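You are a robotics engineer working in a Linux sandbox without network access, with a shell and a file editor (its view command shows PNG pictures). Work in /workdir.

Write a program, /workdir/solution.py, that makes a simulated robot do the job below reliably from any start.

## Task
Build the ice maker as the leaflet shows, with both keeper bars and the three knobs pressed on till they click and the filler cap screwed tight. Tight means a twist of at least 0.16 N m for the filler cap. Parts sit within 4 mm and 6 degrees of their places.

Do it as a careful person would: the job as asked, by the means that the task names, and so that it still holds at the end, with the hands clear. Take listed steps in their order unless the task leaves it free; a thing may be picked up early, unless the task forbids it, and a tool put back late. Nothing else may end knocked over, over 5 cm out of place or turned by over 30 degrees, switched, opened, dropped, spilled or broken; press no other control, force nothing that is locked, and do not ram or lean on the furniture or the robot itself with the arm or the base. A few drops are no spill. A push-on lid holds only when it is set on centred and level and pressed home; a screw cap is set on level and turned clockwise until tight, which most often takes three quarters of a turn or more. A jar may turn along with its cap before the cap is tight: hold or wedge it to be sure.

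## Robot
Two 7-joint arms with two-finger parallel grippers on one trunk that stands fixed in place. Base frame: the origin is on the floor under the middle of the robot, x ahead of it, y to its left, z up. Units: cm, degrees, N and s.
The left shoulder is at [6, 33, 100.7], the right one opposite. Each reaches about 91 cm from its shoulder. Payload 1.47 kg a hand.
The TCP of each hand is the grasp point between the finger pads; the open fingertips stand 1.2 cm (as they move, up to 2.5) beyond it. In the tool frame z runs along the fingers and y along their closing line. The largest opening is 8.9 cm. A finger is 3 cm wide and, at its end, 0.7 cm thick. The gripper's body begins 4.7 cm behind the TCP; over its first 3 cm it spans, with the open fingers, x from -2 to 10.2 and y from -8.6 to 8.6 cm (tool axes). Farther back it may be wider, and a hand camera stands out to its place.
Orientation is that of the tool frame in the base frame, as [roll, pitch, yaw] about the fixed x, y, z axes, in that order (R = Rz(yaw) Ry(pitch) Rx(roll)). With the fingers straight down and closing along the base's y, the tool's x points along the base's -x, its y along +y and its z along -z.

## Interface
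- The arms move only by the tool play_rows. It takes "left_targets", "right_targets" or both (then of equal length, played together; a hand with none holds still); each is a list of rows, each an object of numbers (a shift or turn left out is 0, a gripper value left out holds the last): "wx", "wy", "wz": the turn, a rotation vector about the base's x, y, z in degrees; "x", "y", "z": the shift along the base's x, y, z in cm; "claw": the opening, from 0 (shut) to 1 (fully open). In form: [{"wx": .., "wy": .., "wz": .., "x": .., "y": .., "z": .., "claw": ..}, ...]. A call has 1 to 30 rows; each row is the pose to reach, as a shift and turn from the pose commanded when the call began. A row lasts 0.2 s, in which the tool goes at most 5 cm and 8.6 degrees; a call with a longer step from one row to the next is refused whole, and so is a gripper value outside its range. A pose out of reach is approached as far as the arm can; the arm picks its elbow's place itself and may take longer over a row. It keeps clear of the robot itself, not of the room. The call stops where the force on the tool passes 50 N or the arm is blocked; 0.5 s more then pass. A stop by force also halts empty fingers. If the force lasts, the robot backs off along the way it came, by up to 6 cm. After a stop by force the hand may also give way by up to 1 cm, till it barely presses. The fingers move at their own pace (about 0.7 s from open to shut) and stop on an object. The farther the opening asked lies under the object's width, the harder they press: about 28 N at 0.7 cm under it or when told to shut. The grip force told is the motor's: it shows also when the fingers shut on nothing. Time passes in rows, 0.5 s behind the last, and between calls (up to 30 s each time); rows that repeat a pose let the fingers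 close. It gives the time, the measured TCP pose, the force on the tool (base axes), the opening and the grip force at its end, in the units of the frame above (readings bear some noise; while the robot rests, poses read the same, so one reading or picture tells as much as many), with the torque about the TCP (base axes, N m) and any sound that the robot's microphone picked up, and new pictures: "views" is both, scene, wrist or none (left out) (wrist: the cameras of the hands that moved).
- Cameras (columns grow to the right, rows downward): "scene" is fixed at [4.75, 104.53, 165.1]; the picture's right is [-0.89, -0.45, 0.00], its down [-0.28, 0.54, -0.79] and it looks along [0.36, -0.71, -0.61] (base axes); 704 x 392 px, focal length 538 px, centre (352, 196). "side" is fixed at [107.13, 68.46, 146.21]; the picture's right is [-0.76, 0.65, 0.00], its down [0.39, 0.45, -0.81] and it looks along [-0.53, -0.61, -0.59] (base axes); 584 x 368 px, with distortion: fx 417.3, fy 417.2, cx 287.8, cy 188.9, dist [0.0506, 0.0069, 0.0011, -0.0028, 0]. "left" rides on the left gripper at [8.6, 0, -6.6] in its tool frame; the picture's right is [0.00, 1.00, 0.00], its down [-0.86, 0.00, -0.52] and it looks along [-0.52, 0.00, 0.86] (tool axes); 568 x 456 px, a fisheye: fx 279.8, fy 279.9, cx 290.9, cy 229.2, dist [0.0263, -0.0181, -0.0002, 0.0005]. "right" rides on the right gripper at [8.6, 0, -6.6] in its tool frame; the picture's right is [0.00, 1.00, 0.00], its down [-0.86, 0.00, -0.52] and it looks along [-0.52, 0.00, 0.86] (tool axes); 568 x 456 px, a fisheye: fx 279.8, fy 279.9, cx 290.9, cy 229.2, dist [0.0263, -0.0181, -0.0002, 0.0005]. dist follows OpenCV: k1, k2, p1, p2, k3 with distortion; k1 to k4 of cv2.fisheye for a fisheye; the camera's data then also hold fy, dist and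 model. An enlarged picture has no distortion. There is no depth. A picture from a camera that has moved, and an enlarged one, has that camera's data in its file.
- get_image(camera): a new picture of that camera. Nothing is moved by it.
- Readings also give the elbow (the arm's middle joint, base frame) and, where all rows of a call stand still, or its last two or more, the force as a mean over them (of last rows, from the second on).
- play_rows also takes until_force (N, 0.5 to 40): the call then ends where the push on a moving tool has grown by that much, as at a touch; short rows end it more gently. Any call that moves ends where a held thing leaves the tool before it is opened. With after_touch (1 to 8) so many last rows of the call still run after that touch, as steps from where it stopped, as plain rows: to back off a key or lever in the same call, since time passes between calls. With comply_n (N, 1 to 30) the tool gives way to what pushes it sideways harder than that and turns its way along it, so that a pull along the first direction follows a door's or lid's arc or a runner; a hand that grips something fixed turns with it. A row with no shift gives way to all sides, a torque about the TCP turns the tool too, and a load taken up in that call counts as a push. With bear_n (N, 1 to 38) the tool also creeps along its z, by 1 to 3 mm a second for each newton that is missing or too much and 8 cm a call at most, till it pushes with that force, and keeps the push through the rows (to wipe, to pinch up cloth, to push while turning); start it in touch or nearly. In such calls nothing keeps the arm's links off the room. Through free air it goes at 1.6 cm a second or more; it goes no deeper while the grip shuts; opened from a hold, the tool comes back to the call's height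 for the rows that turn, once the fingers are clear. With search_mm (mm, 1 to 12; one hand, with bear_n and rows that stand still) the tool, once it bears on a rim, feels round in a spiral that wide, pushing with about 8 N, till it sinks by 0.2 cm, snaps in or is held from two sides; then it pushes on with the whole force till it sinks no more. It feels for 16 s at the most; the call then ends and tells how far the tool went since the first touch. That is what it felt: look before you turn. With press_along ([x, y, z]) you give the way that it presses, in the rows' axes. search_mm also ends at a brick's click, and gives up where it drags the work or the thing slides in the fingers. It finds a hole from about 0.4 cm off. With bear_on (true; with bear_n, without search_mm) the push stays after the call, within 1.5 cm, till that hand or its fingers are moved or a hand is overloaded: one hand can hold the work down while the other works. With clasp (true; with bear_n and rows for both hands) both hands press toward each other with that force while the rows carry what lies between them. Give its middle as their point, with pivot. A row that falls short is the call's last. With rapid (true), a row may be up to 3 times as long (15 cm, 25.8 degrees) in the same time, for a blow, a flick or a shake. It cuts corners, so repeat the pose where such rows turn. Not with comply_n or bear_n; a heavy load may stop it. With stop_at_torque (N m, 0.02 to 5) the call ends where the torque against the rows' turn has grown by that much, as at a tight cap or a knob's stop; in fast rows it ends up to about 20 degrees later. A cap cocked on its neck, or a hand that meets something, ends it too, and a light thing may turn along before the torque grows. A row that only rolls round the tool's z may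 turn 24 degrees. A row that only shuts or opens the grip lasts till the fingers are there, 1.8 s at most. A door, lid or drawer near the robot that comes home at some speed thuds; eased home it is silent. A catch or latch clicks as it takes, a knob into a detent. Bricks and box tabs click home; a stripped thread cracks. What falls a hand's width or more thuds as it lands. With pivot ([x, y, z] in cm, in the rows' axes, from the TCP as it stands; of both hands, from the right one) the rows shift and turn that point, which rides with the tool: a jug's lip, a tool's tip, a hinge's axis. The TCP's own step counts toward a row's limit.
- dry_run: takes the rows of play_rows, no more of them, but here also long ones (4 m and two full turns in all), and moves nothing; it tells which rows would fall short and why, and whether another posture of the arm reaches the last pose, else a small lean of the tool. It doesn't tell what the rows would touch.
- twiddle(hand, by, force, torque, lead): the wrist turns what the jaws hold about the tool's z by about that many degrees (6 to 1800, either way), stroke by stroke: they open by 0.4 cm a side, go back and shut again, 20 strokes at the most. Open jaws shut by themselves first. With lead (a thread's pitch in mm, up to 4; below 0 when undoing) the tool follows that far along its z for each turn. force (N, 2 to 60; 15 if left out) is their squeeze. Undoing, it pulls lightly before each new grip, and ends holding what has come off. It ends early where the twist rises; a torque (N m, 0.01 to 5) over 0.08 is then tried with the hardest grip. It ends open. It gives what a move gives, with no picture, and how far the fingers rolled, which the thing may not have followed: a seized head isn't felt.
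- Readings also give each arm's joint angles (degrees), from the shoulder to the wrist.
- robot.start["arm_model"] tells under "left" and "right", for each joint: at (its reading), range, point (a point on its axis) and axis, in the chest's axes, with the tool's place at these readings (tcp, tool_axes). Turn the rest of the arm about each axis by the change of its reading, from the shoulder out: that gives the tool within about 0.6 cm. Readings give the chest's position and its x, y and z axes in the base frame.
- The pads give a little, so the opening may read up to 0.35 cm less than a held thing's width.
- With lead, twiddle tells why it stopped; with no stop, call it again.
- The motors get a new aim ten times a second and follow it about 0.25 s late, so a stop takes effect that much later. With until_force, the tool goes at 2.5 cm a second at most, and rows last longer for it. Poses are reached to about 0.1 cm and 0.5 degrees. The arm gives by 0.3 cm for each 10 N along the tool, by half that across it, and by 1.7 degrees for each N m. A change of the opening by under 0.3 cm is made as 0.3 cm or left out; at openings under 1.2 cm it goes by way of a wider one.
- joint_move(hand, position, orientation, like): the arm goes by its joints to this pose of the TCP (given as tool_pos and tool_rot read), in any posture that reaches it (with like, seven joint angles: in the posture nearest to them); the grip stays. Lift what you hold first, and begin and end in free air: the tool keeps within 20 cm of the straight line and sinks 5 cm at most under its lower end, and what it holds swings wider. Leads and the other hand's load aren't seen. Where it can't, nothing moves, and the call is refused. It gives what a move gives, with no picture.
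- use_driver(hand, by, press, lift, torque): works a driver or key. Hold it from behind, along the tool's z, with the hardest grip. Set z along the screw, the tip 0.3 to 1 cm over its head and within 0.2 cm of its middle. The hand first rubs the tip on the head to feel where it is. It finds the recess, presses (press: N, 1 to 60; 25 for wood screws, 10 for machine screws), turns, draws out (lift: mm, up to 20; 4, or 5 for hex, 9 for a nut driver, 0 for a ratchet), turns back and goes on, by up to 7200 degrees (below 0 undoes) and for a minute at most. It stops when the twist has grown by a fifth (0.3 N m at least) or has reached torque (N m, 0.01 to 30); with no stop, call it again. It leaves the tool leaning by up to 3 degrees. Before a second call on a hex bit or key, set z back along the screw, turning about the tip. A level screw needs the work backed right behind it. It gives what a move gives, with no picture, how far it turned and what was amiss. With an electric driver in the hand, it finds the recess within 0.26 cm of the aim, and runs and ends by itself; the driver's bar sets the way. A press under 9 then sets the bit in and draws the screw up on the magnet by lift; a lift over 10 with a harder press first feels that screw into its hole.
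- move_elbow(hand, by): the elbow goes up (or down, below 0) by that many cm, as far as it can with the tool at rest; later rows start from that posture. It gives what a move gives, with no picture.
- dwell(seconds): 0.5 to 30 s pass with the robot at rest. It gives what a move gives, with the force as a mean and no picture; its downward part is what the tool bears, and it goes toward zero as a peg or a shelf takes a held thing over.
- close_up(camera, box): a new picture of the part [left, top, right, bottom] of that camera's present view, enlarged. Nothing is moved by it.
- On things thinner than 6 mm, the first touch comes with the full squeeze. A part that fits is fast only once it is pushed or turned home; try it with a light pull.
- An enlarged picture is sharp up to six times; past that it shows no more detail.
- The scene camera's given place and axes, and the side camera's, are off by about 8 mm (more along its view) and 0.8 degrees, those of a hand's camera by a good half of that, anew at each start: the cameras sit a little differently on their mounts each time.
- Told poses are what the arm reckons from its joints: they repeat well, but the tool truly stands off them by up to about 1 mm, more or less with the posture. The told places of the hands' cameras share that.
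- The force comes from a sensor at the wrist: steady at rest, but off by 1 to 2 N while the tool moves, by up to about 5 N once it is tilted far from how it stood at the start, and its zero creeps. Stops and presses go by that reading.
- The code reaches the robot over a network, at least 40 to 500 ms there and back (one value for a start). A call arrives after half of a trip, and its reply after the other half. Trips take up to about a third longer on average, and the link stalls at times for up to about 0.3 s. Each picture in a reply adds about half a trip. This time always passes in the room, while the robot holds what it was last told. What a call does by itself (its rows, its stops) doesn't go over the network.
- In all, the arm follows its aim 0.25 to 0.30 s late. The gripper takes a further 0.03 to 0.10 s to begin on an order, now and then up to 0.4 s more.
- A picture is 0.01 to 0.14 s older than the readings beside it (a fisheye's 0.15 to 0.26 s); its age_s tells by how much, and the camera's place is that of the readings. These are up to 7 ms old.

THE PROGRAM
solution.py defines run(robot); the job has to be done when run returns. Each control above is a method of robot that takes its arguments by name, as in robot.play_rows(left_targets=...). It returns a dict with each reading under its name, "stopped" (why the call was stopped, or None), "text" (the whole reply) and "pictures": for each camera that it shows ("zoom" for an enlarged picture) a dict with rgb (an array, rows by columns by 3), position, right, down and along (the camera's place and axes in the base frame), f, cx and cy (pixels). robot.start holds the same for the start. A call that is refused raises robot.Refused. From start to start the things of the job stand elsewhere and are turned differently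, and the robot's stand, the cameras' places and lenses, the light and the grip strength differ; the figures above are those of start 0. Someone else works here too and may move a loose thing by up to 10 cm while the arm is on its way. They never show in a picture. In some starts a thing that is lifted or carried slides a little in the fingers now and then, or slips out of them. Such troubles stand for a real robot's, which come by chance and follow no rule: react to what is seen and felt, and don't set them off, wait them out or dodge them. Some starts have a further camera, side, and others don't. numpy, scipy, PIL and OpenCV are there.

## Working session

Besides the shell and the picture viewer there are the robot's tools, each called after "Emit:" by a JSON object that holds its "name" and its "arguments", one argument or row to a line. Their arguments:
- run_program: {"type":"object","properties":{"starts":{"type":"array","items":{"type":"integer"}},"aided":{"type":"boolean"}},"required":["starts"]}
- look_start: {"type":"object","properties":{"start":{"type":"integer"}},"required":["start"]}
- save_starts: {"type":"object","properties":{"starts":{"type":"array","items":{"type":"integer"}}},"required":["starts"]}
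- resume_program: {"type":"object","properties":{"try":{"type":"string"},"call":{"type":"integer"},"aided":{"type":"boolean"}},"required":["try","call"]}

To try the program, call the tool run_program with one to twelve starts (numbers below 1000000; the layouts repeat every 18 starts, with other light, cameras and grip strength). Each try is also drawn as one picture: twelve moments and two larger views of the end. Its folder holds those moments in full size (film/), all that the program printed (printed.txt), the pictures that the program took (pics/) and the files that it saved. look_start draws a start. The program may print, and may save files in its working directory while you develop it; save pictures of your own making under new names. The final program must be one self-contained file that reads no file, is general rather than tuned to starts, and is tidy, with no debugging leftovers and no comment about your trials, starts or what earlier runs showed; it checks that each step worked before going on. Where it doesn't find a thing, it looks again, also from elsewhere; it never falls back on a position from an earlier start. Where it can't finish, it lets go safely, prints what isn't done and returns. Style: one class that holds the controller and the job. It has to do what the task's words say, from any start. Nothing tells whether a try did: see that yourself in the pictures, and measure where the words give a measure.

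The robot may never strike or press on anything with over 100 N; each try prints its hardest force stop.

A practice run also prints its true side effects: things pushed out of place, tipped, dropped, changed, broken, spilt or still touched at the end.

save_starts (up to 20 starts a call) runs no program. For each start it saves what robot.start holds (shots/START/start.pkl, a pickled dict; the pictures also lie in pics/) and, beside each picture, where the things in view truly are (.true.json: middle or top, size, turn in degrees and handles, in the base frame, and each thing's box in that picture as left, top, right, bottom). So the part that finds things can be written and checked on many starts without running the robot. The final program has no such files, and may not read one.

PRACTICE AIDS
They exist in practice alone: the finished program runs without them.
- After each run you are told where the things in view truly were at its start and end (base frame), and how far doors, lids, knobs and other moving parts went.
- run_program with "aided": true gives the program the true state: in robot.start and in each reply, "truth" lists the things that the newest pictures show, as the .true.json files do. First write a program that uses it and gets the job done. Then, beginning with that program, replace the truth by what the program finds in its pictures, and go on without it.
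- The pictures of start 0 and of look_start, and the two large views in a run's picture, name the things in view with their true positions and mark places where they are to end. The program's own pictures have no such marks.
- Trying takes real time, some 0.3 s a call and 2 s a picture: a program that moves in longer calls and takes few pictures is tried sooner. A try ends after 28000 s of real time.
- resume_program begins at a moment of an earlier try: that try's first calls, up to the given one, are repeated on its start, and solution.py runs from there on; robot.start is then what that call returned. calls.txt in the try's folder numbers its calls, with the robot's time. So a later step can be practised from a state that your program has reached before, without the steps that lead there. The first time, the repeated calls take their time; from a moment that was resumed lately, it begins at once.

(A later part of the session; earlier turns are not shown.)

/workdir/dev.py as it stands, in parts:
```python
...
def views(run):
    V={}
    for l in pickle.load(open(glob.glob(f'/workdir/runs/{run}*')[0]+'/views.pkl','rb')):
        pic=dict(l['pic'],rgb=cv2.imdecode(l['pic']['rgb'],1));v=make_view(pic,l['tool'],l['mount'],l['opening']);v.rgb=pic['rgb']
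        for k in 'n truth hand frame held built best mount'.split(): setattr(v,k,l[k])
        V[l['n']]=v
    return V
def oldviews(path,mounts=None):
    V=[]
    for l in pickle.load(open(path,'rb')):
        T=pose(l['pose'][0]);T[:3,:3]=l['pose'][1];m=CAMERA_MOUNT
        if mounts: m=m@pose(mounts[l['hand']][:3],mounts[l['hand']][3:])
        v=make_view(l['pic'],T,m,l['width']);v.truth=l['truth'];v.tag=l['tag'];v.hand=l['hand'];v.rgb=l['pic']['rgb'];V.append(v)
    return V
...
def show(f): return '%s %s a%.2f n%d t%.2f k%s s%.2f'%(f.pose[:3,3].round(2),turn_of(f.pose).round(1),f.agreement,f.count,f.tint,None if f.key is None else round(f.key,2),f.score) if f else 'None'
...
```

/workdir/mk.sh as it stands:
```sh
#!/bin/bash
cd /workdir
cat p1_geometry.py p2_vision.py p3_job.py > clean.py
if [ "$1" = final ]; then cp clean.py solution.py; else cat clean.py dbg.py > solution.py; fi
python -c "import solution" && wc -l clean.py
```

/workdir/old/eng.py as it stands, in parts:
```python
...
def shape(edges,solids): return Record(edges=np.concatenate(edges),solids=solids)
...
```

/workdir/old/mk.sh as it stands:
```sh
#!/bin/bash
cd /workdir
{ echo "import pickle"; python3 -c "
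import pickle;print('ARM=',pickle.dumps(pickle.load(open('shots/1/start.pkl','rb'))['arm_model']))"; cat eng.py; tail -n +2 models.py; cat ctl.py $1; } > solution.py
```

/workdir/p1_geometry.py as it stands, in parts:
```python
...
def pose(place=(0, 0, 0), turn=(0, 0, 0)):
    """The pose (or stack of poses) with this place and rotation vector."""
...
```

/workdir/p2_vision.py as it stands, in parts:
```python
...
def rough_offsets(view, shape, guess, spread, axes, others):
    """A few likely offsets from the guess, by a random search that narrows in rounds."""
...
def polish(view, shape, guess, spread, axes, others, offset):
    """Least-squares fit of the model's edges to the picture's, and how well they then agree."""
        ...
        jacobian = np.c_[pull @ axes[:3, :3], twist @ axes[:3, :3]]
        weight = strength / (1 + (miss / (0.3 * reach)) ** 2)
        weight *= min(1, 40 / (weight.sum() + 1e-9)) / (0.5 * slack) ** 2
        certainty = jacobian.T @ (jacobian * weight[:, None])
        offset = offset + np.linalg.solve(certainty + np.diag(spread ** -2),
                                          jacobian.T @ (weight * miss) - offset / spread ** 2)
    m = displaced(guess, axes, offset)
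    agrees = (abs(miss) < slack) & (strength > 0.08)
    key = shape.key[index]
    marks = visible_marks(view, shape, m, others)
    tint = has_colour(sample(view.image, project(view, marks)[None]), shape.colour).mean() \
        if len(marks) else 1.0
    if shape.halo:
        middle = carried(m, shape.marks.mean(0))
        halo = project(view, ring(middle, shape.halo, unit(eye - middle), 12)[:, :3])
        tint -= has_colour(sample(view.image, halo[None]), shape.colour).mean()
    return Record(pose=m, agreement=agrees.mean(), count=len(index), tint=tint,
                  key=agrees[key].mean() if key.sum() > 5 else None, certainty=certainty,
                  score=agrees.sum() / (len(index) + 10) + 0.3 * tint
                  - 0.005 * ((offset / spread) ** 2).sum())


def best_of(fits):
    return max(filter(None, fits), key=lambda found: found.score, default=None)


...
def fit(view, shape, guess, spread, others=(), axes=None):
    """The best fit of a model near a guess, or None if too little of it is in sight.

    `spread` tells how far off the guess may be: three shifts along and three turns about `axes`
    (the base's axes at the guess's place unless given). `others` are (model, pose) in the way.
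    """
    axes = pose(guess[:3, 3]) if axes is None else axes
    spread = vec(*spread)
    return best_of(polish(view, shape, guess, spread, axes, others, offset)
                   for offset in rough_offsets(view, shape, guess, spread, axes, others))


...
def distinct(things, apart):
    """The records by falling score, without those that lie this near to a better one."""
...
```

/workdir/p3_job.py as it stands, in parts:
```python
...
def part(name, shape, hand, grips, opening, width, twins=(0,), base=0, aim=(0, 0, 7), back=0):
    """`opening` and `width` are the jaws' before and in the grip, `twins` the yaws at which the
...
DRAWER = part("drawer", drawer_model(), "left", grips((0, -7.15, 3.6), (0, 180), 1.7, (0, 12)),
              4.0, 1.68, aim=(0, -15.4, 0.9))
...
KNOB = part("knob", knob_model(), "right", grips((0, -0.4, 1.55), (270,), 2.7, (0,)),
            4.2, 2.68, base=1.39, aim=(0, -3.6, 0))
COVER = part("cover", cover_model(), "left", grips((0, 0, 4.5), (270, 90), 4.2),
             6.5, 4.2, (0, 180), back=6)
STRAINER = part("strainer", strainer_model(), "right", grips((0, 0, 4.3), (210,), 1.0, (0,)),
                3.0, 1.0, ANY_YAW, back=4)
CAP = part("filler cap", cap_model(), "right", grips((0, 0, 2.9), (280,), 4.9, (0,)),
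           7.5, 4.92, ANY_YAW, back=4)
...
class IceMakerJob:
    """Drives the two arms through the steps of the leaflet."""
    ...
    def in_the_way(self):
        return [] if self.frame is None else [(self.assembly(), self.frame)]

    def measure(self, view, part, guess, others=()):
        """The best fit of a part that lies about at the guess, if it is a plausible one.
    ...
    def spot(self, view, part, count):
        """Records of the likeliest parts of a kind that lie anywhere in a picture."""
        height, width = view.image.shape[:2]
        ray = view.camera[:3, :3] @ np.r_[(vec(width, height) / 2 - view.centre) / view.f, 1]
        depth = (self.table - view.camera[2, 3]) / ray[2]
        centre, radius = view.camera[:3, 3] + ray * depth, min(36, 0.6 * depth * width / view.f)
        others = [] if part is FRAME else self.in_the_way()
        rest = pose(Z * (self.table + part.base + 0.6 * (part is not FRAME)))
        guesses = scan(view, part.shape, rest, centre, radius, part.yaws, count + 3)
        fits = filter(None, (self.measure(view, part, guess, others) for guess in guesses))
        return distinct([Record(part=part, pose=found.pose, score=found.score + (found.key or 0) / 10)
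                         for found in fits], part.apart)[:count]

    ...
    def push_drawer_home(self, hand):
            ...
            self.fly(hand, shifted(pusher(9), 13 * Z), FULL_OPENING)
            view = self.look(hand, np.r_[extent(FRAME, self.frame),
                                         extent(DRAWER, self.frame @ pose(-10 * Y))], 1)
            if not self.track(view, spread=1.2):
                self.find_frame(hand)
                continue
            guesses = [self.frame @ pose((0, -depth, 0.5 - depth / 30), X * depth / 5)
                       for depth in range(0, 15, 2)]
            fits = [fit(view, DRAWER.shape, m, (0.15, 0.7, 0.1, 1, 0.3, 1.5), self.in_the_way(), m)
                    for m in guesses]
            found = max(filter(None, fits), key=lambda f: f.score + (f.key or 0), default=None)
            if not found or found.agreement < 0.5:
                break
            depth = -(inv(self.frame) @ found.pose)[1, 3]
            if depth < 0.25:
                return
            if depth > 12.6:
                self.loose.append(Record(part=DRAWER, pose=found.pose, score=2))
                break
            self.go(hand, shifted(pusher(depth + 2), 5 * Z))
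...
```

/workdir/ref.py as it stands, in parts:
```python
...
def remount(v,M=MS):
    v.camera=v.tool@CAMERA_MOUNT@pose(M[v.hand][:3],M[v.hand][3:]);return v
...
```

View /workdir/v/a.png

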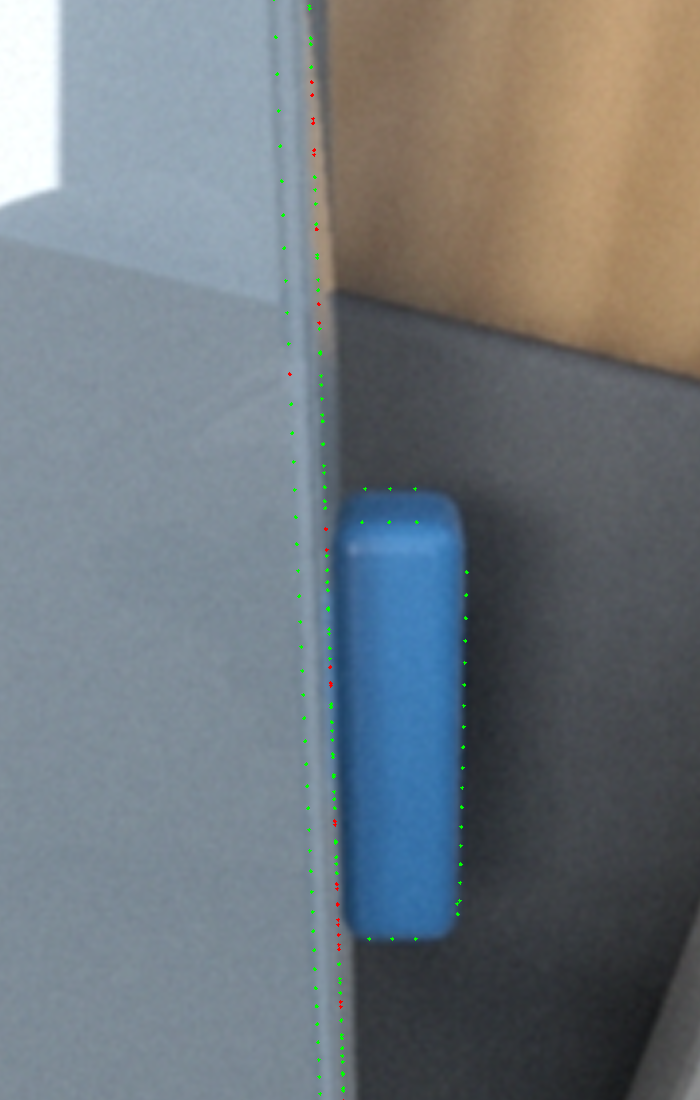

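```bash
cd /workdir && python - <<'E'
s=open('p2_vision.py').read()
def rep(a,b):
    global s
    assert a in s,a
    s=s.replace(a,b)
rep('''    key = shape.key[index]
''','''    key = agrees[shape.key[index]].mean() if shape.key[index].sum() > 5 else None
''')
rep('''    return Record(pose=m, agreement=agrees.mean(), count=len(index), tint=tint,
                  key=agrees[key].mean() if key.sum() > 5 else None, certainty=certainty,
                  score=agrees.sum() / (len(index) + 10) + 0.3 * tint
                  - 0.005 * ((offset / spread) ** 2).sum())''','''    return Record(pose=m, offset=offset, agreement=agrees.mean(), count=len(index), tint=tint,
                  key=key, certainty=certainty,
                  score=agrees.sum() / (len(index) + 10) + 0.3 * tint + 0.1 * (key or 0)
                  - 0.005 * ((offset / spread) ** 2).sum())''')
rep('''    return best_of(polish(view, shape, guess, spread, axes, others, offset)
                   for offset in rough_offsets(view, shape, guess, spread, axes, others))''','''
    def best_from(offsets):
        return best_of(polish(view, shape, guess, spread, axes, others, o) for o in offsets)

    best = best_from(rough_offsets(view, shape, guess, spread, axes, others))
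    if best is None or not 0.4 < best.agreement < 0.9:
        return best
    nudges = np.diag(np.minimum(spread, 0.12))[np.argsort(-spread[:3], kind="stable")[:2]]
    return best_of([best, best_from(best.offset + np.r_[nudges, -nudges])])''')
open('p2_vision.py','w').write(s)
s=open('p3_job.py').read()
rep('''        return distinct([Record(part=part, pose=found.pose, score=found.score + (found.key or 0) / 10)
                         for found in fits], part.apart)[:count]''','''        return distinct([Record(part=part, pose=found.pose, score=found.score) for found in fits],
                        part.apart)[:count]''')
rep('''            fits = [fit(view, DRAWER.shape, m, (0.15, 0.7, 0.1, 1, 0.3, 1.5), self.in_the_way(), m)
                    for m in guesses]
            found = max(filter(None, fits), key=lambda f: f.score + (f.key or 0), default=None)
''','''            found = best_of(fit(view, DRAWER.shape, m, (0.15, 0.7, 0.1, 1, 0.3, 1.5),
                                self.in_the_way(), m) for m in guesses)
''')
open('p3_job.py','w').write(s)
E
cat > t2.py <<'E'
exec(open('ref.py').read())
V={n:remount(v) for n,v in views('015').items()}
class R: start={}
j=IceMakerJob(R);j.table=74.01
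for n in (9,11,13):
  for g in (pose((40.8,43.8,74.5),Z*98),pose((40.3,43.2,74.9),Z*97),pose((41,43.5,74.6),Z*99)): t=time.time();print(n,show(j.measure(V[n],DRAWER,g)),round(time.time()-t,1))
A=[remount(v) for v in oldviews('runs/010_start1/log.pkl')];B=[remount(v) for v in oldviews('runs/011_start1/log.pkl')]
for v,p,g in ((A[11],KNOB,pose((36.6,-12.4,76.4),Z*97)),(A[16],KNOB,pose((36.1,-17.3,75.7),Z*136)),(B[0],COVER,pose((59.6,35.9,74.5),Z*85)),(B[3],STRAINER,pose((36.6,-23,75))),(B[7],CAP,pose((35.1,-29.8,75)))):
    t=time.time();print(p.name,show(j.measure(v,p,g)),round(time.time()-t,1))
E
python t2.py; ./mk.sh
```

```text
9 [40.64 43.56 74.8 ] [-0.1  0.  97.8] a0.85 n630 t1.00 k1.0 s1.23 0.4
9 [40.64 43.56 74.8 ] [-0.1  0.  97.8] a0.85 n630 t1.00 k1.0 s1.23 0.4
9 [40.64 43.56 74.8 ] [-0.1  0.  97.8] a0.85 n630 t1.00 k1.0 s1.23 0.4
11 [40.64 43.53 74.8 ] [-0.1  0.  97.8] a0.83 n641 t1.00 k0.96 s1.21 0.4
11 [40.65 43.53 74.8 ] [-0.1  0.  97.8] a0.83 n641 t1.00 k0.96 s1.21 0.4
11 [40.64 43.53 74.8 ] [-0.1  0.  97.8] a0.83 n641 t1.00 k0.96 s1.20 0.4
13 [40.64 43.58 74.82] [-0.1  0.1 97.7] a0.82 n637 t1.00 k1.0 s1.21 0.4
13 [40.64 43.58 74.82] [-0.1  0.1 97.7] a0.82 n637 t1.00 k1.0 s1.21 0.4
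13 [40.64 43.58 74.82] [-0.1  0.1 97.7] a0.82 n637 t1.00 k1.0 s1.21 0.4
knob [ 36.22 -11.79  76.2 ] [ -0.    0.  -90.3] a0.95 n102 t1.00 k1.0 s1.27 0.9
knob [ 36.24 -17.41  76.21] [ -0.    0.  -90.7] a0.95 n102 t1.00 k1.0 s1.26 0.9
cover [59.63 35.66 74.79] [ 0.6  0.8 85.2] a0.91 n396 t1.00 k0.62 s1.25 0.4
strainer [ 36.5  -23.    74.82] [-0.  0.  0.] a0.97 n98 t1.00 k0.96 s1.27 0.2
filler cap [ 35.01 -29.81  74.82] [-0. -0. -0.] a0.97 n149 t1.00 kNone s1.21 0.2
1496 clean.py
```

Emit:
{"name": "run_program", "arguments": {
  "starts": [0,7,11,12],
  "aided": true
}}

```text
start 0: the program ran to its end; ended at 452 s after 268 calls; force stops 0; side effects: ice frame is still touched; ice drawer is still touched; picture: runs/016_start0/film.png
truly, at the start (base frame, cm): ice maker frame middle [63.7, 5.3, 80.0], turned -37.0 degrees; ice drawer middle [58.3, 41.4, 77.0], turned -98.0 degrees; ice tray middle [73.1, -14.2, 76.5], turned -90.0 degrees; ice tray middle [73.1, -23.0, 76.5], turned -90.0 degrees; ice tray middle [73.2, -31.8, 76.5], turned -90.0 degrees; ice maker cover middle [73.4, 32.4, 76.8], turned -99.0 degrees; water strainer middle [47.2, -27.4, 75.9], turned -172.0 degrees; keeper bar middle [61.6, -23.0, 75.4], turned -90.0 degrees; keeper bar middle [57.4, -23.0, 75.4], turned -90.0 degrees; twist knob middle [51.2, -11.2, 76.2], turned -90.0 degrees; twist knob middle [51.2, -16.8, 76.2], turned -90.0 degrees; twist knob middle [51.2, -22.4, 76.2], turned -90.0 degrees; filler cap middle [47.7, -35.5, 76.1], turned 9.0 degrees
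truly, at the end (base frame, cm): ice maker frame middle [41.9, 48.4, 106.6], turned 0.0 degrees; ice drawer middle [41.9, 48.3, 103.5], turned 0.0 degrees; ice tray middle [75.1, -27.4, 76.5], turned -80.0 degrees; ice tray middle [76.6, -35.9, 76.5], turned -80.0 degrees; ice tray middle [78.1, -44.6, 76.5], turned -81.0 degrees; ice maker cover middle [73.4, 32.4, 76.8], turned -99.0 degrees; water strainer middle [47.1, -30.6, 75.5], turned 89.0 degrees; keeper bar middle [65.2, -37.9, 75.4], turned -81.0 degrees; keeper bar middle [61.1, -38.6, 75.4], turned -81.0 degrees; twist knob middle [53.1, -28.1, 76.2], turned -81.0 degrees; twist knob middle [54.0, -33.6, 76.2], turned -81.0 degrees; twist knob middle [54.9, -39.1, 76.2], turned -81.0 degrees; filler cap middle [52.2, -51.1, 76.0], turned 2.0 degrees; ice maker top board middle [64.6, 33.8, 74.4], turned -99.0 degrees; ice maker parts board middle [68.6, -37.4, 74.5], turned -81.0 degrees; lemon curd jar middle [51.5, 73.5, 76.1], turned -90.0 degrees
-23, 47, 30] e[40, 129] t420  
    truth#61 []
  spot#61 drawer []
   c254 joint l [64.69, 5.96, 100.88] [-180.0, -20.0, 0.0] F[0.6, -0.9, -1.3] T[0.09, 0.0, 0.05] w8.87 q[0, 23, 33, 89, -27, 56, 42] e[30, 125] t422  
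   c255 play_ l [64.64, 6.04, 100.88] [179.8, -20.1, 0.1] F[0.5, -0.7, -1.6] T[0.09, 0.0, 0.03] w8.87 q[0, 23, 33, 89, -27, 55, 42] e[30, 125] t424  
    truth#62 []
  spot#62 drawer []
   c257 joint l [48.65, 6.0, 100.81] [179.9, -20.1, 0.2] F[0.6, -0.6, -1.7] T[0.07, 0.0, 0.03] w8.87 q[100, -12, -60, 121, -29, 52, 55] e[35, 129] t428  
   c258 play_ l [48.68, 6.0, 100.96] [179.9, -20.1, 0.2] F[0.5, -0.5, -1.7] T[0.05, 0.0, 0.02] w8.87 q[100, -12, -60, 121, -29, 52, 55] e[35, 129] t429  
    truth#63 []
  spot#63 drawer [([67.0, -10.9, 74.8], -78, 0.86)]
> examine drawer [67.0, -10.9, 74.8, -78] [52.0, -14.3, 75.4, -83]
   c260 joint l [59.35, -9.45, 98.01] [180.0, 0.1, -78.1] F[0.4, 0.0, -0.2] T[0.0, 0.06, -0.01] w8.87 q[33, 54, 15, 34, -12, 92, -35] e[17, 113] t433  
   c261 play_ l [59.4, -9.54, 85.42] [180.0, -0.1, -77.6] F[0.2, -0.4, -0.3] T[0.05, 0.03, -0.01] w4.03 q[30, 51, 15, 60, -12, 69, -33] e[18, 115] t434  
    truth#64 [('frame', [67.3, -12.4, 80.0], -83.0, 0), ('drawer', [66.6, -12.5, 76.7], -83.0, 0)]
    fit#64 drawer at [67.29, -12.45, 74.8] [0.0, 0.1, -82.9] moved [0.29, -1.52, -0.01] [0.1, 0.0, -5.1] a0.87 n179 t1.00 k0.92 s1.18
   c263 play_ l [60.18, -13.32, 83.39] [180.0, 0.2, -83.0] F[0.5, 0.0, 0.1] T[-0.02, 0.08, 0.0] w4.03 q[35, 64, 15, 39, -14, 76, -38] e[15, 108] t437  
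   c264 play_ l [60.28, -13.4, 78.57] [179.8, -0.1, -82.9] F[-1.4, 0.6, 2.6] T[-0.03, -0.06, 0.02] w4.03 q[34, 67, 14, 42, -14, 71, -37] e[15, 107] t440 {'until_force': 5} 
   c265 play_ l [60.15, -13.31, 78.61] [179.3, -0.2, -82.9] F[0.8, -1.5, 3.0] T[-0.01, 0.41, 0.03] w2.29 q[34, 67, 15, 42, -14, 71, -37] e[15, 107] t445  
drawer: the grip missed
Stopped: drawer failed 6 times
   c266 play_ l [57.15, -10.66, 97.53] [179.1, 0.0, -82.9] F[0.4, 0.1, -5.1] T[-0.06, 0.4, -0.01] w2.12 q[33, 48, 16, 45, -11, 88, -38] e[17, 116] t447  
   c267 joint l [42.01, 41.99, 104.06] [179.5, -0.1, 0.1] F[0.6, -0.1, 0.2] T[-0.31, 0.07, -0.02] w2.03 q[20, -24, -28, 125, -11, 76, -3] e[38, 129] t451  
   c268 play_ l [42.01, 41.98, 104.0] [180.0, 0.0, 0.1] F[0.5, -0.4, 0.0] T[-0.27, 0.08, -0.01] w2.03 q[20, -24, -28, 125, -11, 76, -3] e[38, 129] t452  
Not done: drawer, tray, keeper bar, knob, cover, strainer, filler cap
real 716 s, cpu 42 s, pictures 64, calls 268

start 7: the program ran to its end; ended at 386 s after 247 calls; force stops 0; side effects: none; picture: runs/016_start7/film.png
truly, at the start (base frame, cm): ice maker frame middle [71.9, 2.6, 80.0], turned -37.0 degrees; ice drawer middle [55.1, 29.8, 77.0], turned -87.0 degrees; ice tray middle [71.8, -18.9, 76.5], turned -86.0 degrees; ice tray middle [72.4, -27.6, 76.5], turned -86.0 degrees; ice tray middle [73.0, -36.4, 76.5], turned -86.0 degrees; ice maker cover middle [73.0, 30.7, 76.8], turned -87.0 degrees; water strainer middle [51.1, -34.0, 76.3], turned -86.0 degrees; keeper bar middle [60.9, -28.4, 75.4], turned -86.0 degrees; keeper bar middle [56.7, -28.6, 75.4], turned -86.0 degrees; twist knob middle [49.8, -17.3, 76.2], turned -86.0 degrees; twist knob middle [50.1, -22.8, 76.2], turned -86.0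 degrees; twist knob middle [50.5, -28.4, 76.2], turned -86.0 degrees; filler cap middle [47.4, -40.4, 76.1], turned 14.0 degrees; ice maker parts board middle [64.3, -28.2, 74.5], turned -86.0 degrees; ice maker top board middle [64.1, 30.3, 74.4], turned -87.0 degrees
truly, at the end (base frame, cm): ice maker frame middle [67.9, -17.1, 80.0], turned -83.0 degrees; ice drawer middle [57.7, -18.3, 76.5], turned -83.0 degrees; ice tray middle [74.4, -32.2, 76.5], turned -80.0 degrees; ice tray middle [75.9, -40.7, 76.5], turned -80.0 degrees; ice tray middle [77.4, -49.3, 76.5], turned -80.0 degrees; ice maker cover middle [73.0, 30.7, 76.8], turned -87.0 degrees; water strainer middle [55.4, -49.3, 76.3], turned -81.0 degrees; keeper bar middle [64.5, -42.8, 75.4], turned -81.0 degrees; keeper bar middle [60.4, -43.5, 75.4], turned -81.0 degrees; twist knob middle [52.5, -33.1, 76.2], turned -80.0 degrees; twist knob middle [53.4, -38.6, 76.2], turned -80.0 degrees; twist knob middle [54.3, -44.0, 76.2], turned -80.0 degrees; filler cap middle [47.7, -46.9, 75.5], turned -63.0 degrees; ice maker top board middle [64.1, 30.3, 74.4], turned -87.0 degrees; lemon curd jar middle [51.5, 68.5, 76.1], turned -90.0 degrees; ice maker parts board middle [68.0, -42.4, 74.5], turned -80.0 degrees
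9.8, 0.2] F[0.6, -0.6, 1.2] T[0.09, 0.15, 0.02] w8.85 q[-64, 14, 59, 107, -13, 46, 0] e[39, 128] t358  
   c229 play_ l [64.17, 42.0, 100.8] [-179.8, -20.3, -0.3] F[0.7, -1.0, 1.2] T[0.13, 0.15, 0.04] w8.85 q[-64, 13, 59, 107, -12, 45, -1] e[39, 128] t359  
    truth#55 []
  spot#55 drawer []
   c231 joint l [48.22, 41.97, 100.82] [179.8, -19.9, 0.2] F[0.8, -1.0, 1.1] T[0.14, 0.15, 0.05] w8.85 q[16, -25, -27, 138, -10, 45, -4] e[37, 129] t362  
   c232 play_ l [48.17, 42.01, 100.81] [-179.9, -20.0, -0.2] F[0.7, -1.0, 0.9] T[0.15, 0.14, 0.05] w8.85 q[15, -25, -27, 138, -11, 44, -4] e[37, 129] t363  
    truth#56 []
  spot#56 drawer []
   c234 joint l [64.2, 24.0, 100.81] [-179.8, -19.9, 0.1] F[0.8, -0.9, 1.2] T[0.13, 0.16, 0.04] w8.85 q[-44, 14, 58, 106, -22, 48, 24] e[36, 128] t367  
   c235 play_ l [64.16, 23.97, 100.79] [179.8, -20.0, 0.2] F[0.9, -0.9, 1.0] T[0.13, 0.17, 0.03] w8.85 q[-44, 13, 58, 107, -21, 47, 23] e[36, 128] t368  
    truth#57 []
  spot#57 drawer []
   c237 joint l [48.19, 23.97, 100.76] [-179.9, -19.8, 0.0] F[1.0, -0.8, 1.2] T[0.11, 0.17, 0.03] w8.85 q[44, -25, -27, 137, -23, 47, 30] e[40, 129] t372  
   c238 play_ l [48.19, 24.03, 100.97] [179.8, -20.2, 0.1] F[0.9, -0.8, 1.2] T[0.11, 0.18, 0.03] w8.85 q[44, -25, -27, 138, -23, 47, 31] e[40, 129] t373  
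    truth#58 []
  spot#58 drawer []
   c240 joint l [64.16, 5.96, 100.81] [-179.9, -19.7, 0.1] F[0.8, -0.9, 1.1] T[0.13, 0.15, 0.04] w8.85 q[0, 22, 35, 90, -27, 56, 42] e[30, 126] t377  
   c241 play_ l [64.18, 6.01, 100.86] [179.8, -20.4, -0.3] F[0.8, -1.1, 1.3] T[0.15, 0.17, 0.04] w8.85 q[-1, 22, 35, 91, -27, 54, 42] e[30, 126] t378  
    truth#59 []
  spot#59 drawer []
   c243 joint l [48.17, 5.97, 100.8] [-179.9, -19.8, 0.1] F[0.7, -1.0, 1.2] T[0.14, 0.15, 0.04] w8.85 q[100, -13, -59, 121, -30, 53, 56] e[36, 129] t381  
   c244 play_ l [48.2, 6.0, 100.83] [179.6, -20.0, -0.2] F[0.8, -0.9, 1.2] T[0.14, 0.16, 0.04] w8.85 q[100, -13, -59, 122, -31, 52, 56] e[36, 129] t382  
    truth#60 []
  spot#60 drawer []
drawer: it is not to be seen
Stopped: drawer failed 6 times
   c246 joint l [41.96, 42.02, 104.03] [-179.9, 0.0, -0.2] F[0.4, -1.1, 0.6] T[0.15, 0.05, 0.0] w8.85 q[20, -24, -28, 125, -11, 76, -3] e[38, 129] t385  
   c247 play_ l [42.03, 41.99, 104.01] [-179.9, 0.0, 0.3] F[0.4, -0.8, 0.6] T[0.11, 0.05, -0.01] w8.85 q[20, -24, -28, 125, -11, 76, -2] e[38, 129] t386  
Not done: drawer, tray, keeper bar, knob, cover, strainer, filler cap
real 609 s, cpu 44 s, pictures 60, calls 247

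start 11: the program ran to its end; ended at 241 s after 159 calls; force stops 0; side effects: none; picture: runs/016_start11/film.png
truly, at the start (base frame, cm): ice maker frame middle [71.3, 6.6, 80.0], turned 96.0 degrees; ice drawer middle [53.2, 25.2, 77.0], turned -91.0 degrees; ice tray middle [71.3, -14.1, 76.5], turned -88.0 degrees; ice tray middle [71.6, -22.9, 76.5], turned -88.0 degrees; ice tray middle [71.9, -31.7, 76.5], turned -88.0 degrees; ice maker cover middle [73.9, 35.0, 76.8], turned -90.0 degrees; water strainer middle [50.1, -28.6, 76.3], turned -88.0 degrees; keeper bar middle [60.0, -23.3, 75.4], turned -88.0 degrees; keeper bar middle [55.9, -23.4, 75.4], turned -88.0 degrees; twist knob middle [49.3, -11.8, 76.2], turned -88.0 degrees; twist knob middle [49.5, -17.4, 76.2], turned -88.0 degrees; twist knob middle [49.6, -23.0, 76.2], turned -88.0 degrees; filler cap middle [50.3, -35.0, 76.3], turned -88.0 degrees; ice maker parts board middle [63.4, -23.2, 74.5], turned -88.0 degrees
truly, at the end (base frame, cm): ice maker frame middle [63.7, -12.6, 80.0], turned -79.0 degrees; ice drawer middle [47.2, 5.5, 76.2], turned -75.0 degrees; ice tray middle [72.2, -27.3, 76.5], turned -80.0 degrees; ice tray middle [73.8, -35.8, 76.5], turned -80.0 degrees; ice tray middle [75.2, -44.4, 76.5], turned -80.0 degrees; ice maker cover middle [73.9, 35.0, 76.8], turned -90.0 degrees; water strainer middle [53.2, -44.2, 76.3], turned -81.0 degrees; keeper bar middle [62.4, -37.8, 75.4], turned -81.0 degrees; keeper bar middle [58.2, -38.5, 75.4], turned -81.0 degrees; twist knob middle [50.4, -28.0, 76.2], turned -81.0 degrees; twist knob middle [51.3, -33.6, 76.2], turned -80.0 degrees; twist knob middle [52.1, -39.1, 76.2], turned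 -80.0 degrees; filler cap middle [54.1, -50.5, 76.3], turned -81.0 degrees; ice maker top board middle [65.0, 35.0, 74.4], turned -90.0 degrees; ice maker parts board middle [65.9, -37.4, 74.5], turned -80.0 degrees; lemon curd jar middle [51.5, 73.5, 76.1], turned -90.0 degrees
-12, 44, -3] e[38, 129] t212  
> find_frame 
   c139 joint l [58.74, 2.86, 97.94] [-179.9, -20.0, 0.2] F[0.9, 0.4, -0.2] T[-0.07, 0.11, 0.0] w8.89 q[-7, 19, 46, 101, -33, 52, 53] e[31, 126] t214  
   c140 play_ l [58.68, 2.92, 96.9] [-179.9, -20.0, -0.3] F[0.7, 0.4, -0.2] T[-0.05, 0.09, 0.0] w8.89 q[-7, 20, 45, 102, -33, 50, 53] e[31, 126] t215  
    truth#39 []
   c142 play_ l [64.64, 5.99, 100.81] [179.6, -20.1, 0.1] F[0.7, 0.4, -0.5] T[-0.06, 0.07, 0.01] w8.89 q[-7, 25, 43, 89, -32, 57, 45] e[31, 125] t217  
    truth#40 []
   c144 joint l [48.61, 6.0, 100.81] [-179.8, -20.0, 0.0] F[-0.3, 0.1, -0.6] T[-0.03, -0.02, 0.01] w8.89 q[100, -12, -60, 121, -29, 52, 55] e[35, 129] t221  
   c145 play_ l [48.79, 6.05, 100.87] [179.6, -20.0, 0.2] F[0.7, 0.4, 0.0] T[-0.06, 0.1, 0.0] w8.89 q[100, -12, -60, 121, -29, 52, 55] e[35, 129] t222  
    truth#41 []
   c147 joint l [64.67, 24.04, 100.84] [-179.9, -20.2, -0.2] F[0.8, 0.2, -0.3] T[-0.03, 0.11, 0.01] w8.89 q[-42, 14, 56, 106, -21, 47, 23] e[36, 128] t226  
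   c148 play_ l [64.7, 23.95, 100.86] [179.9, -19.7, 0.4] F[0.9, 0.2, -0.3] T[-0.03, 0.1, 0.01] w8.89 q[-41, 15, 56, 105, -22, 48, 24] e[36, 128] t227  
    truth#42 []
   c150 joint l [48.62, 24.0, 100.83] [179.9, -20.1, 0.3] F[0.9, 0.4, -0.2] T[-0.06, 0.11, 0.0] w8.89 q[44, -24, -27, 137, -23, 47, 30] e[40, 129] t230  
   c151 play_ l [48.72, 24.01, 100.83] [179.9, -20.1, -0.2] F[1.0, 0.3, -0.3] T[-0.05, 0.13, 0.0] w8.89 q[44, -24, -28, 137, -23, 47, 29] e[40, 129] t231  
    truth#43 []
   c153 joint l [64.68, 42.05, 100.83] [179.9, -20.1, 0.0] F[0.5, 0.3, 0.0] T[-0.04, 0.08, 0.01] w8.89 q[-62, 14, 57, 106, -13, 46, 0] e[39, 128] t235  
   c154 play_ l [64.66, 42.0, 100.82] [180.0, -20.0, -0.1] F[0.8, 0.2, -0.3] T[-0.03, 0.09, 0.01] w8.89 q[-62, 14, 57, 106, -13, 46, 0] e[39, 128] t236  
    truth#44 []
   c156 joint l [48.62, 42.02, 100.77] [179.9, -20.0, 0.2] F[0.7, 0.2, -0.3] T[-0.04, 0.08, 0.01] w8.89 q[18, -25, -29, 138, -12, 44, -3] e[38, 129] t238  
   c157 play_ l [48.79, 41.97, 100.93] [179.9, -20.0, 0.1] F[0.9, 0.3, -0.4] T[-0.04, 0.12, 0.0] w8.89 q[18, -24, -29, 137, -11, 45, -3] e[38, 129] t240  
    truth#45 []
drawer: the frame is not to be seen
Stopped: drawer failed 6 times
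   c159 play_ l [41.95, 41.94, 104.04] [-180.0, -0.3, -0.5] F[0.6, -0.1, -0.1] T[0.02, 0.09, 0.0] w8.89 q[18, -24, -26, 125, -10, 76, -4] e[37, 129] t241  
Not done: drawer, tray, keeper bar, knob, cover, strainer, filler cap
real 400 s, cpu 27 s, pictures 45, calls 159

start 12: the program ran to its end; ended at 253 s after 137 calls; force stops 0; side effects: ice drawer is still touched; picture: runs/016_start12/film.png
truly, at the start (base frame, cm): ice maker frame middle [49.9, 5.8, 80.0], turned 38.0 degrees; ice drawer middle [37.4, 35.2, 77.0], turned 96.0 degrees; ice tray middle [58.1, -19.2, 76.5], turned -90.0 degrees; ice tray middle [58.1, -28.0, 76.5], turned -90.0 degrees; ice tray middle [58.1, -36.8, 76.5], turned -90.0 degrees; ice maker cover middle [58.6, 29.7, 76.8], turned -5.0 degrees; water strainer middle [36.5, -33.0, 76.3], turned -90.0 degrees; keeper bar middle [46.6, -28.0, 75.4], turned -90.0 degrees; keeper bar middle [41.8, -17.8, 75.4], turned 95.0 degrees; twist knob middle [36.2, -16.2, 76.2], turned -90.0 degrees; twist knob middle [36.2, -21.8, 76.2], turned -90.0 degrees; twist knob middle [36.2, -27.4, 76.2], turned -90.0 degrees; filler cap middle [36.5, -39.4, 76.3], turned -90.0 degrees; ice maker parts board middle [50.0, -28.0, 74.5], turned -90.0 degrees; ice maker top board middle [49.1, 34.4, 74.4], turned -93.0 degrees; ice maker leaflet middle [82.7, -6.6, 87.3], turned -80.0 degrees
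truly, at the end (base frame, cm): ice maker frame middle [75.1, -11.0, 80.0], turned -2.0 degrees; ice drawer middle [52.0, -16.1, 86.3], turned -42.0 degrees; ice tray middle [60.0, -22.4, 76.5], turned -95.0 degrees; ice tray middle [59.2, -31.1, 76.5], turned -95.0 degrees; ice tray middle [58.4, -39.9, 76.5], turned -95.0 degrees; ice maker cover middle [58.6, 29.7, 76.8], turned -5.0 degrees; water strainer middle [37.2, -34.2, 76.3], turned -96.0 degrees; keeper bar middle [47.7, -30.2, 75.4], turned -95.0 degrees; keeper bar middle [43.9, -19.6, 75.4], turned 89.0 degrees; twist knob middle [38.5, -17.5, 76.2], turned -96.0 degrees; twist knob middle [38.0, -23.0, 76.2], turned -96.0 degrees; twist knob middle [37.4, -28.6, 76.2], turned -96.0 degrees; filler cap middle [36.6, -40.5, 76.3], turned -96.0 degrees; ice maker parts board middle [51.1, -30.5, 74.5], turned -95.0 degrees
 [47.35, -20.64, 86.83] [-179.5, -12.2, -42.0] F[-2.3, 0.9, -0.7] T[-0.07, 0.07, 0.15] w1.68 q[76, 42, -32, 83, 23, 49, -2] e[11, 119] t247  ['left hand out of reach, approached as far as the arm can: row 21 (row 21: the arm would meet the other arm; short by 2.0 cm and 3.0 degrees)']
drawer: the arm fell short
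> recover 
> put_back
   c132 play_ l [47.35, -20.61, 87.9] [-179.5, -12.3, -42.2] F[-1.4, 0.4, -0.9] T[-0.1, 0.02, 0.03] w1.68 q[76, 41, -32, 83, 23, 50, -1] e[11, 119] t248  ['left hand out of reach, approached as far as the arm can: row 1 (row 1: the arm would meet the other arm; short by 1.4 cm and 0.0 degrees)']
drawer: the arm fell short
> recover 
   c133 play_ l [47.35, -20.59, 87.86] [-179.5, -12.2, -42.2] F[-0.8, 0.4, -1.0] T[-0.1, 0.03, 0.01] w1.68 q[76, 41, -32, 83, 23, 50, -2] e[11, 119] t249  ['left hand out of reach, approached as far as the arm can: row 2 (row 2: the arm would meet the other arm; short by 1.0 cm and 2.0 degrees)']
drawer: the arm fell short
> recover 
> put_back
   c134 play_ l [47.35, -20.59, 87.86] [-179.5, -12.2, -42.2] F[-0.6, 0.5, -1.0] T[-0.11, 0.04, 0.0] w1.68 q[76, 41, -32, 83, 23, 50, -2] e[11, 119] t250  ['left hand out of reach, approached as far as the arm can: row 1 (row 1: the arm would meet the other arm; short by 1.9 cm and 0.0 degrees)']
drawer: the arm fell short
> recover 
   c135 play_ l [47.35, -20.59, 87.86] [-179.5, -12.2, -42.2] F[-0.5, 0.6, -1.0] T[-0.11, 0.04, 0.01] w1.68 q[76, 41, -32, 83, 23, 50, -2] e[11, 119] t251  ['left hand out of reach, approached as far as the arm can: row 2 (row 2: the arm would meet the other arm; short by 1.0 cm and 2.0 degrees)']
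drawer: the arm fell short
Stopped: drawer failed 6 times
> recover 
> put_back
   c136 play_ l [47.35, -20.59, 87.86] [-179.5, -12.2, -42.2] F[-0.5, 0.6, -1.1] T[-0.11, 0.05, 0.01] w1.68 q[76, 41, -32, 83, 23, 50, -2] e[11, 119] t252  ['left hand out of reach, approached as far as the arm can: row 1 (row 1: the arm would meet the other arm; short by 1.9 cm and 0.0 degrees)']
Stopped: the arm fell short
   c137 play_ l [47.35, -20.59, 87.86] [-179.5, -12.2, -42.2] F[-0.4, 0.5, -1.0] T[-0.1, 0.06, 0.01] w1.68 q[76, 41, -32, 83, 23, 50, -2] e[11, 119] t253  ['left hand out of reach, approached as far as the arm can: row 1 (row 1: the arm would meet the other arm; short by 3.0 cm and 0.0 degrees)']
Stopped: the arm fell short
Not done: drawer, tray, keeper bar, knob, cover, strainer, filler cap
real 405 s, cpu 19 s, pictures 26, calls 137
```

```bash
cd /workdir && for s in 0 7 11 12; do grep -v "^   c[0-9]" runs/016_start$s/printed.txt | grep -v truth | cut -c1-150 | head -9; echo; done; python - <<'E'
import cv2,numpy as np
rows=[]
for s in (0,7,11,12):
    d=f'/workdir/runs/016_start{s}/'
    rows.append(np.hstack([cv2.resize(cv2.imread(d+'map.png'),(340,340),interpolation=0)]+[cv2.resize(cv2.imread(d+f'f00{i}.jpg'),(340,340)) for i in (1,2,3)]))
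cv2.imwrite('/workdir/v/a.png',np.vstack(rows))
E
```

```text
> survey
  spot#1 frame [([63.8, 6.2, 73.6], -37, 1.15)]
  faces_right True
  spot#3 drawer [([59.4, 42.1, 75.1], -98, 1.03)]
  spot#3 cover [([73.5, 33.4, 74.4], 81, 1.29)]
  edge 44.5 wood -0.17596099 frame [63.81, 6.19, 74.0] -37.49806317955158
> move_frame [64.5, 8.0, 74.0, -90]
> examine frame [63.8, 6.2, 74.0, -37] [64.5, 8.0, 74.0, -90]
    fit#4 frame at [64.25, 5.79, 73.57] [0.4, -0.1, -37.6] moved [0.44, -0.4, -0.43] [0.3, -0.2, -0.1] a0.94 n512 t1.00 kNone s1.19

> survey
  spot#1 frame [([55.3, 25.4, 74.3], 93, 0.78)]
  spot#2 frame [([71.9, 2.5, 73.9], -36, 1.17)]
  faces_right True
  spot#4 drawer [([55.8, 29.6, 74.7], -87, 1.29)]
  spot#4 cover [([73.0, 30.6, 74.8], 93, 1.36)]
  edge 44.0 wood -0.16610533 frame [71.87, 2.52, 74.0] -36.08873830536432
> move_frame [64.0, 5.0, 74.0, -90]
> examine frame [71.9, 2.5, 74.0, -36] [64.0, 5.0, 74.0, -90]

> survey
  spot#1 frame [([53.8, 24.3, 73.8], 89, 0.8)]
  spot#2 frame [([71.3, 6.6, 73.7], 96, 1.21)]
  faces_right True
  spot#4 drawer [([54.2, 25.7, 75.1], -91, 1.14)]
  spot#4 cover [([73.8, 35.1, 74.8], 90, 1.28)]
  edge 44.5 wood -0.14834614 frame [71.27, 6.63, 74.0] 95.52668741499313
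> move_frame [64.5, 3.0, 74.0, -90]
> examine frame [71.3, 6.6, 74.0, 96] [64.5, 3.0, 74.0, -90]

> survey
  spot#1 frame [([50.0, 5.9, 73.5], -142, 1.26)]
  faces_right True
  spot#3 drawer [([36.8, 35.1, 74.0], 96, 1.3)]
  spot#3 cover [([58.7, 29.8, 74.4], 176, 1.35)]
  edge 29.5 wood -0.17232321 frame [49.97, 5.88, 74.0] -141.80607082391333
> move_frame [55.0, 8.0, 74.0, -90]
> examine frame [50.0, 5.9, 74.0, -142] [55.0, 8.0, 74.0, -90]
    fit#4 frame at [50.05, 6.0, 73.67] [-0.5, -0.5, -141.9] moved [0.08, 0.12, -0.33] [-0.5, 0.2, -0.1] a0.97 n517 t1.00 kNone s1.21
```

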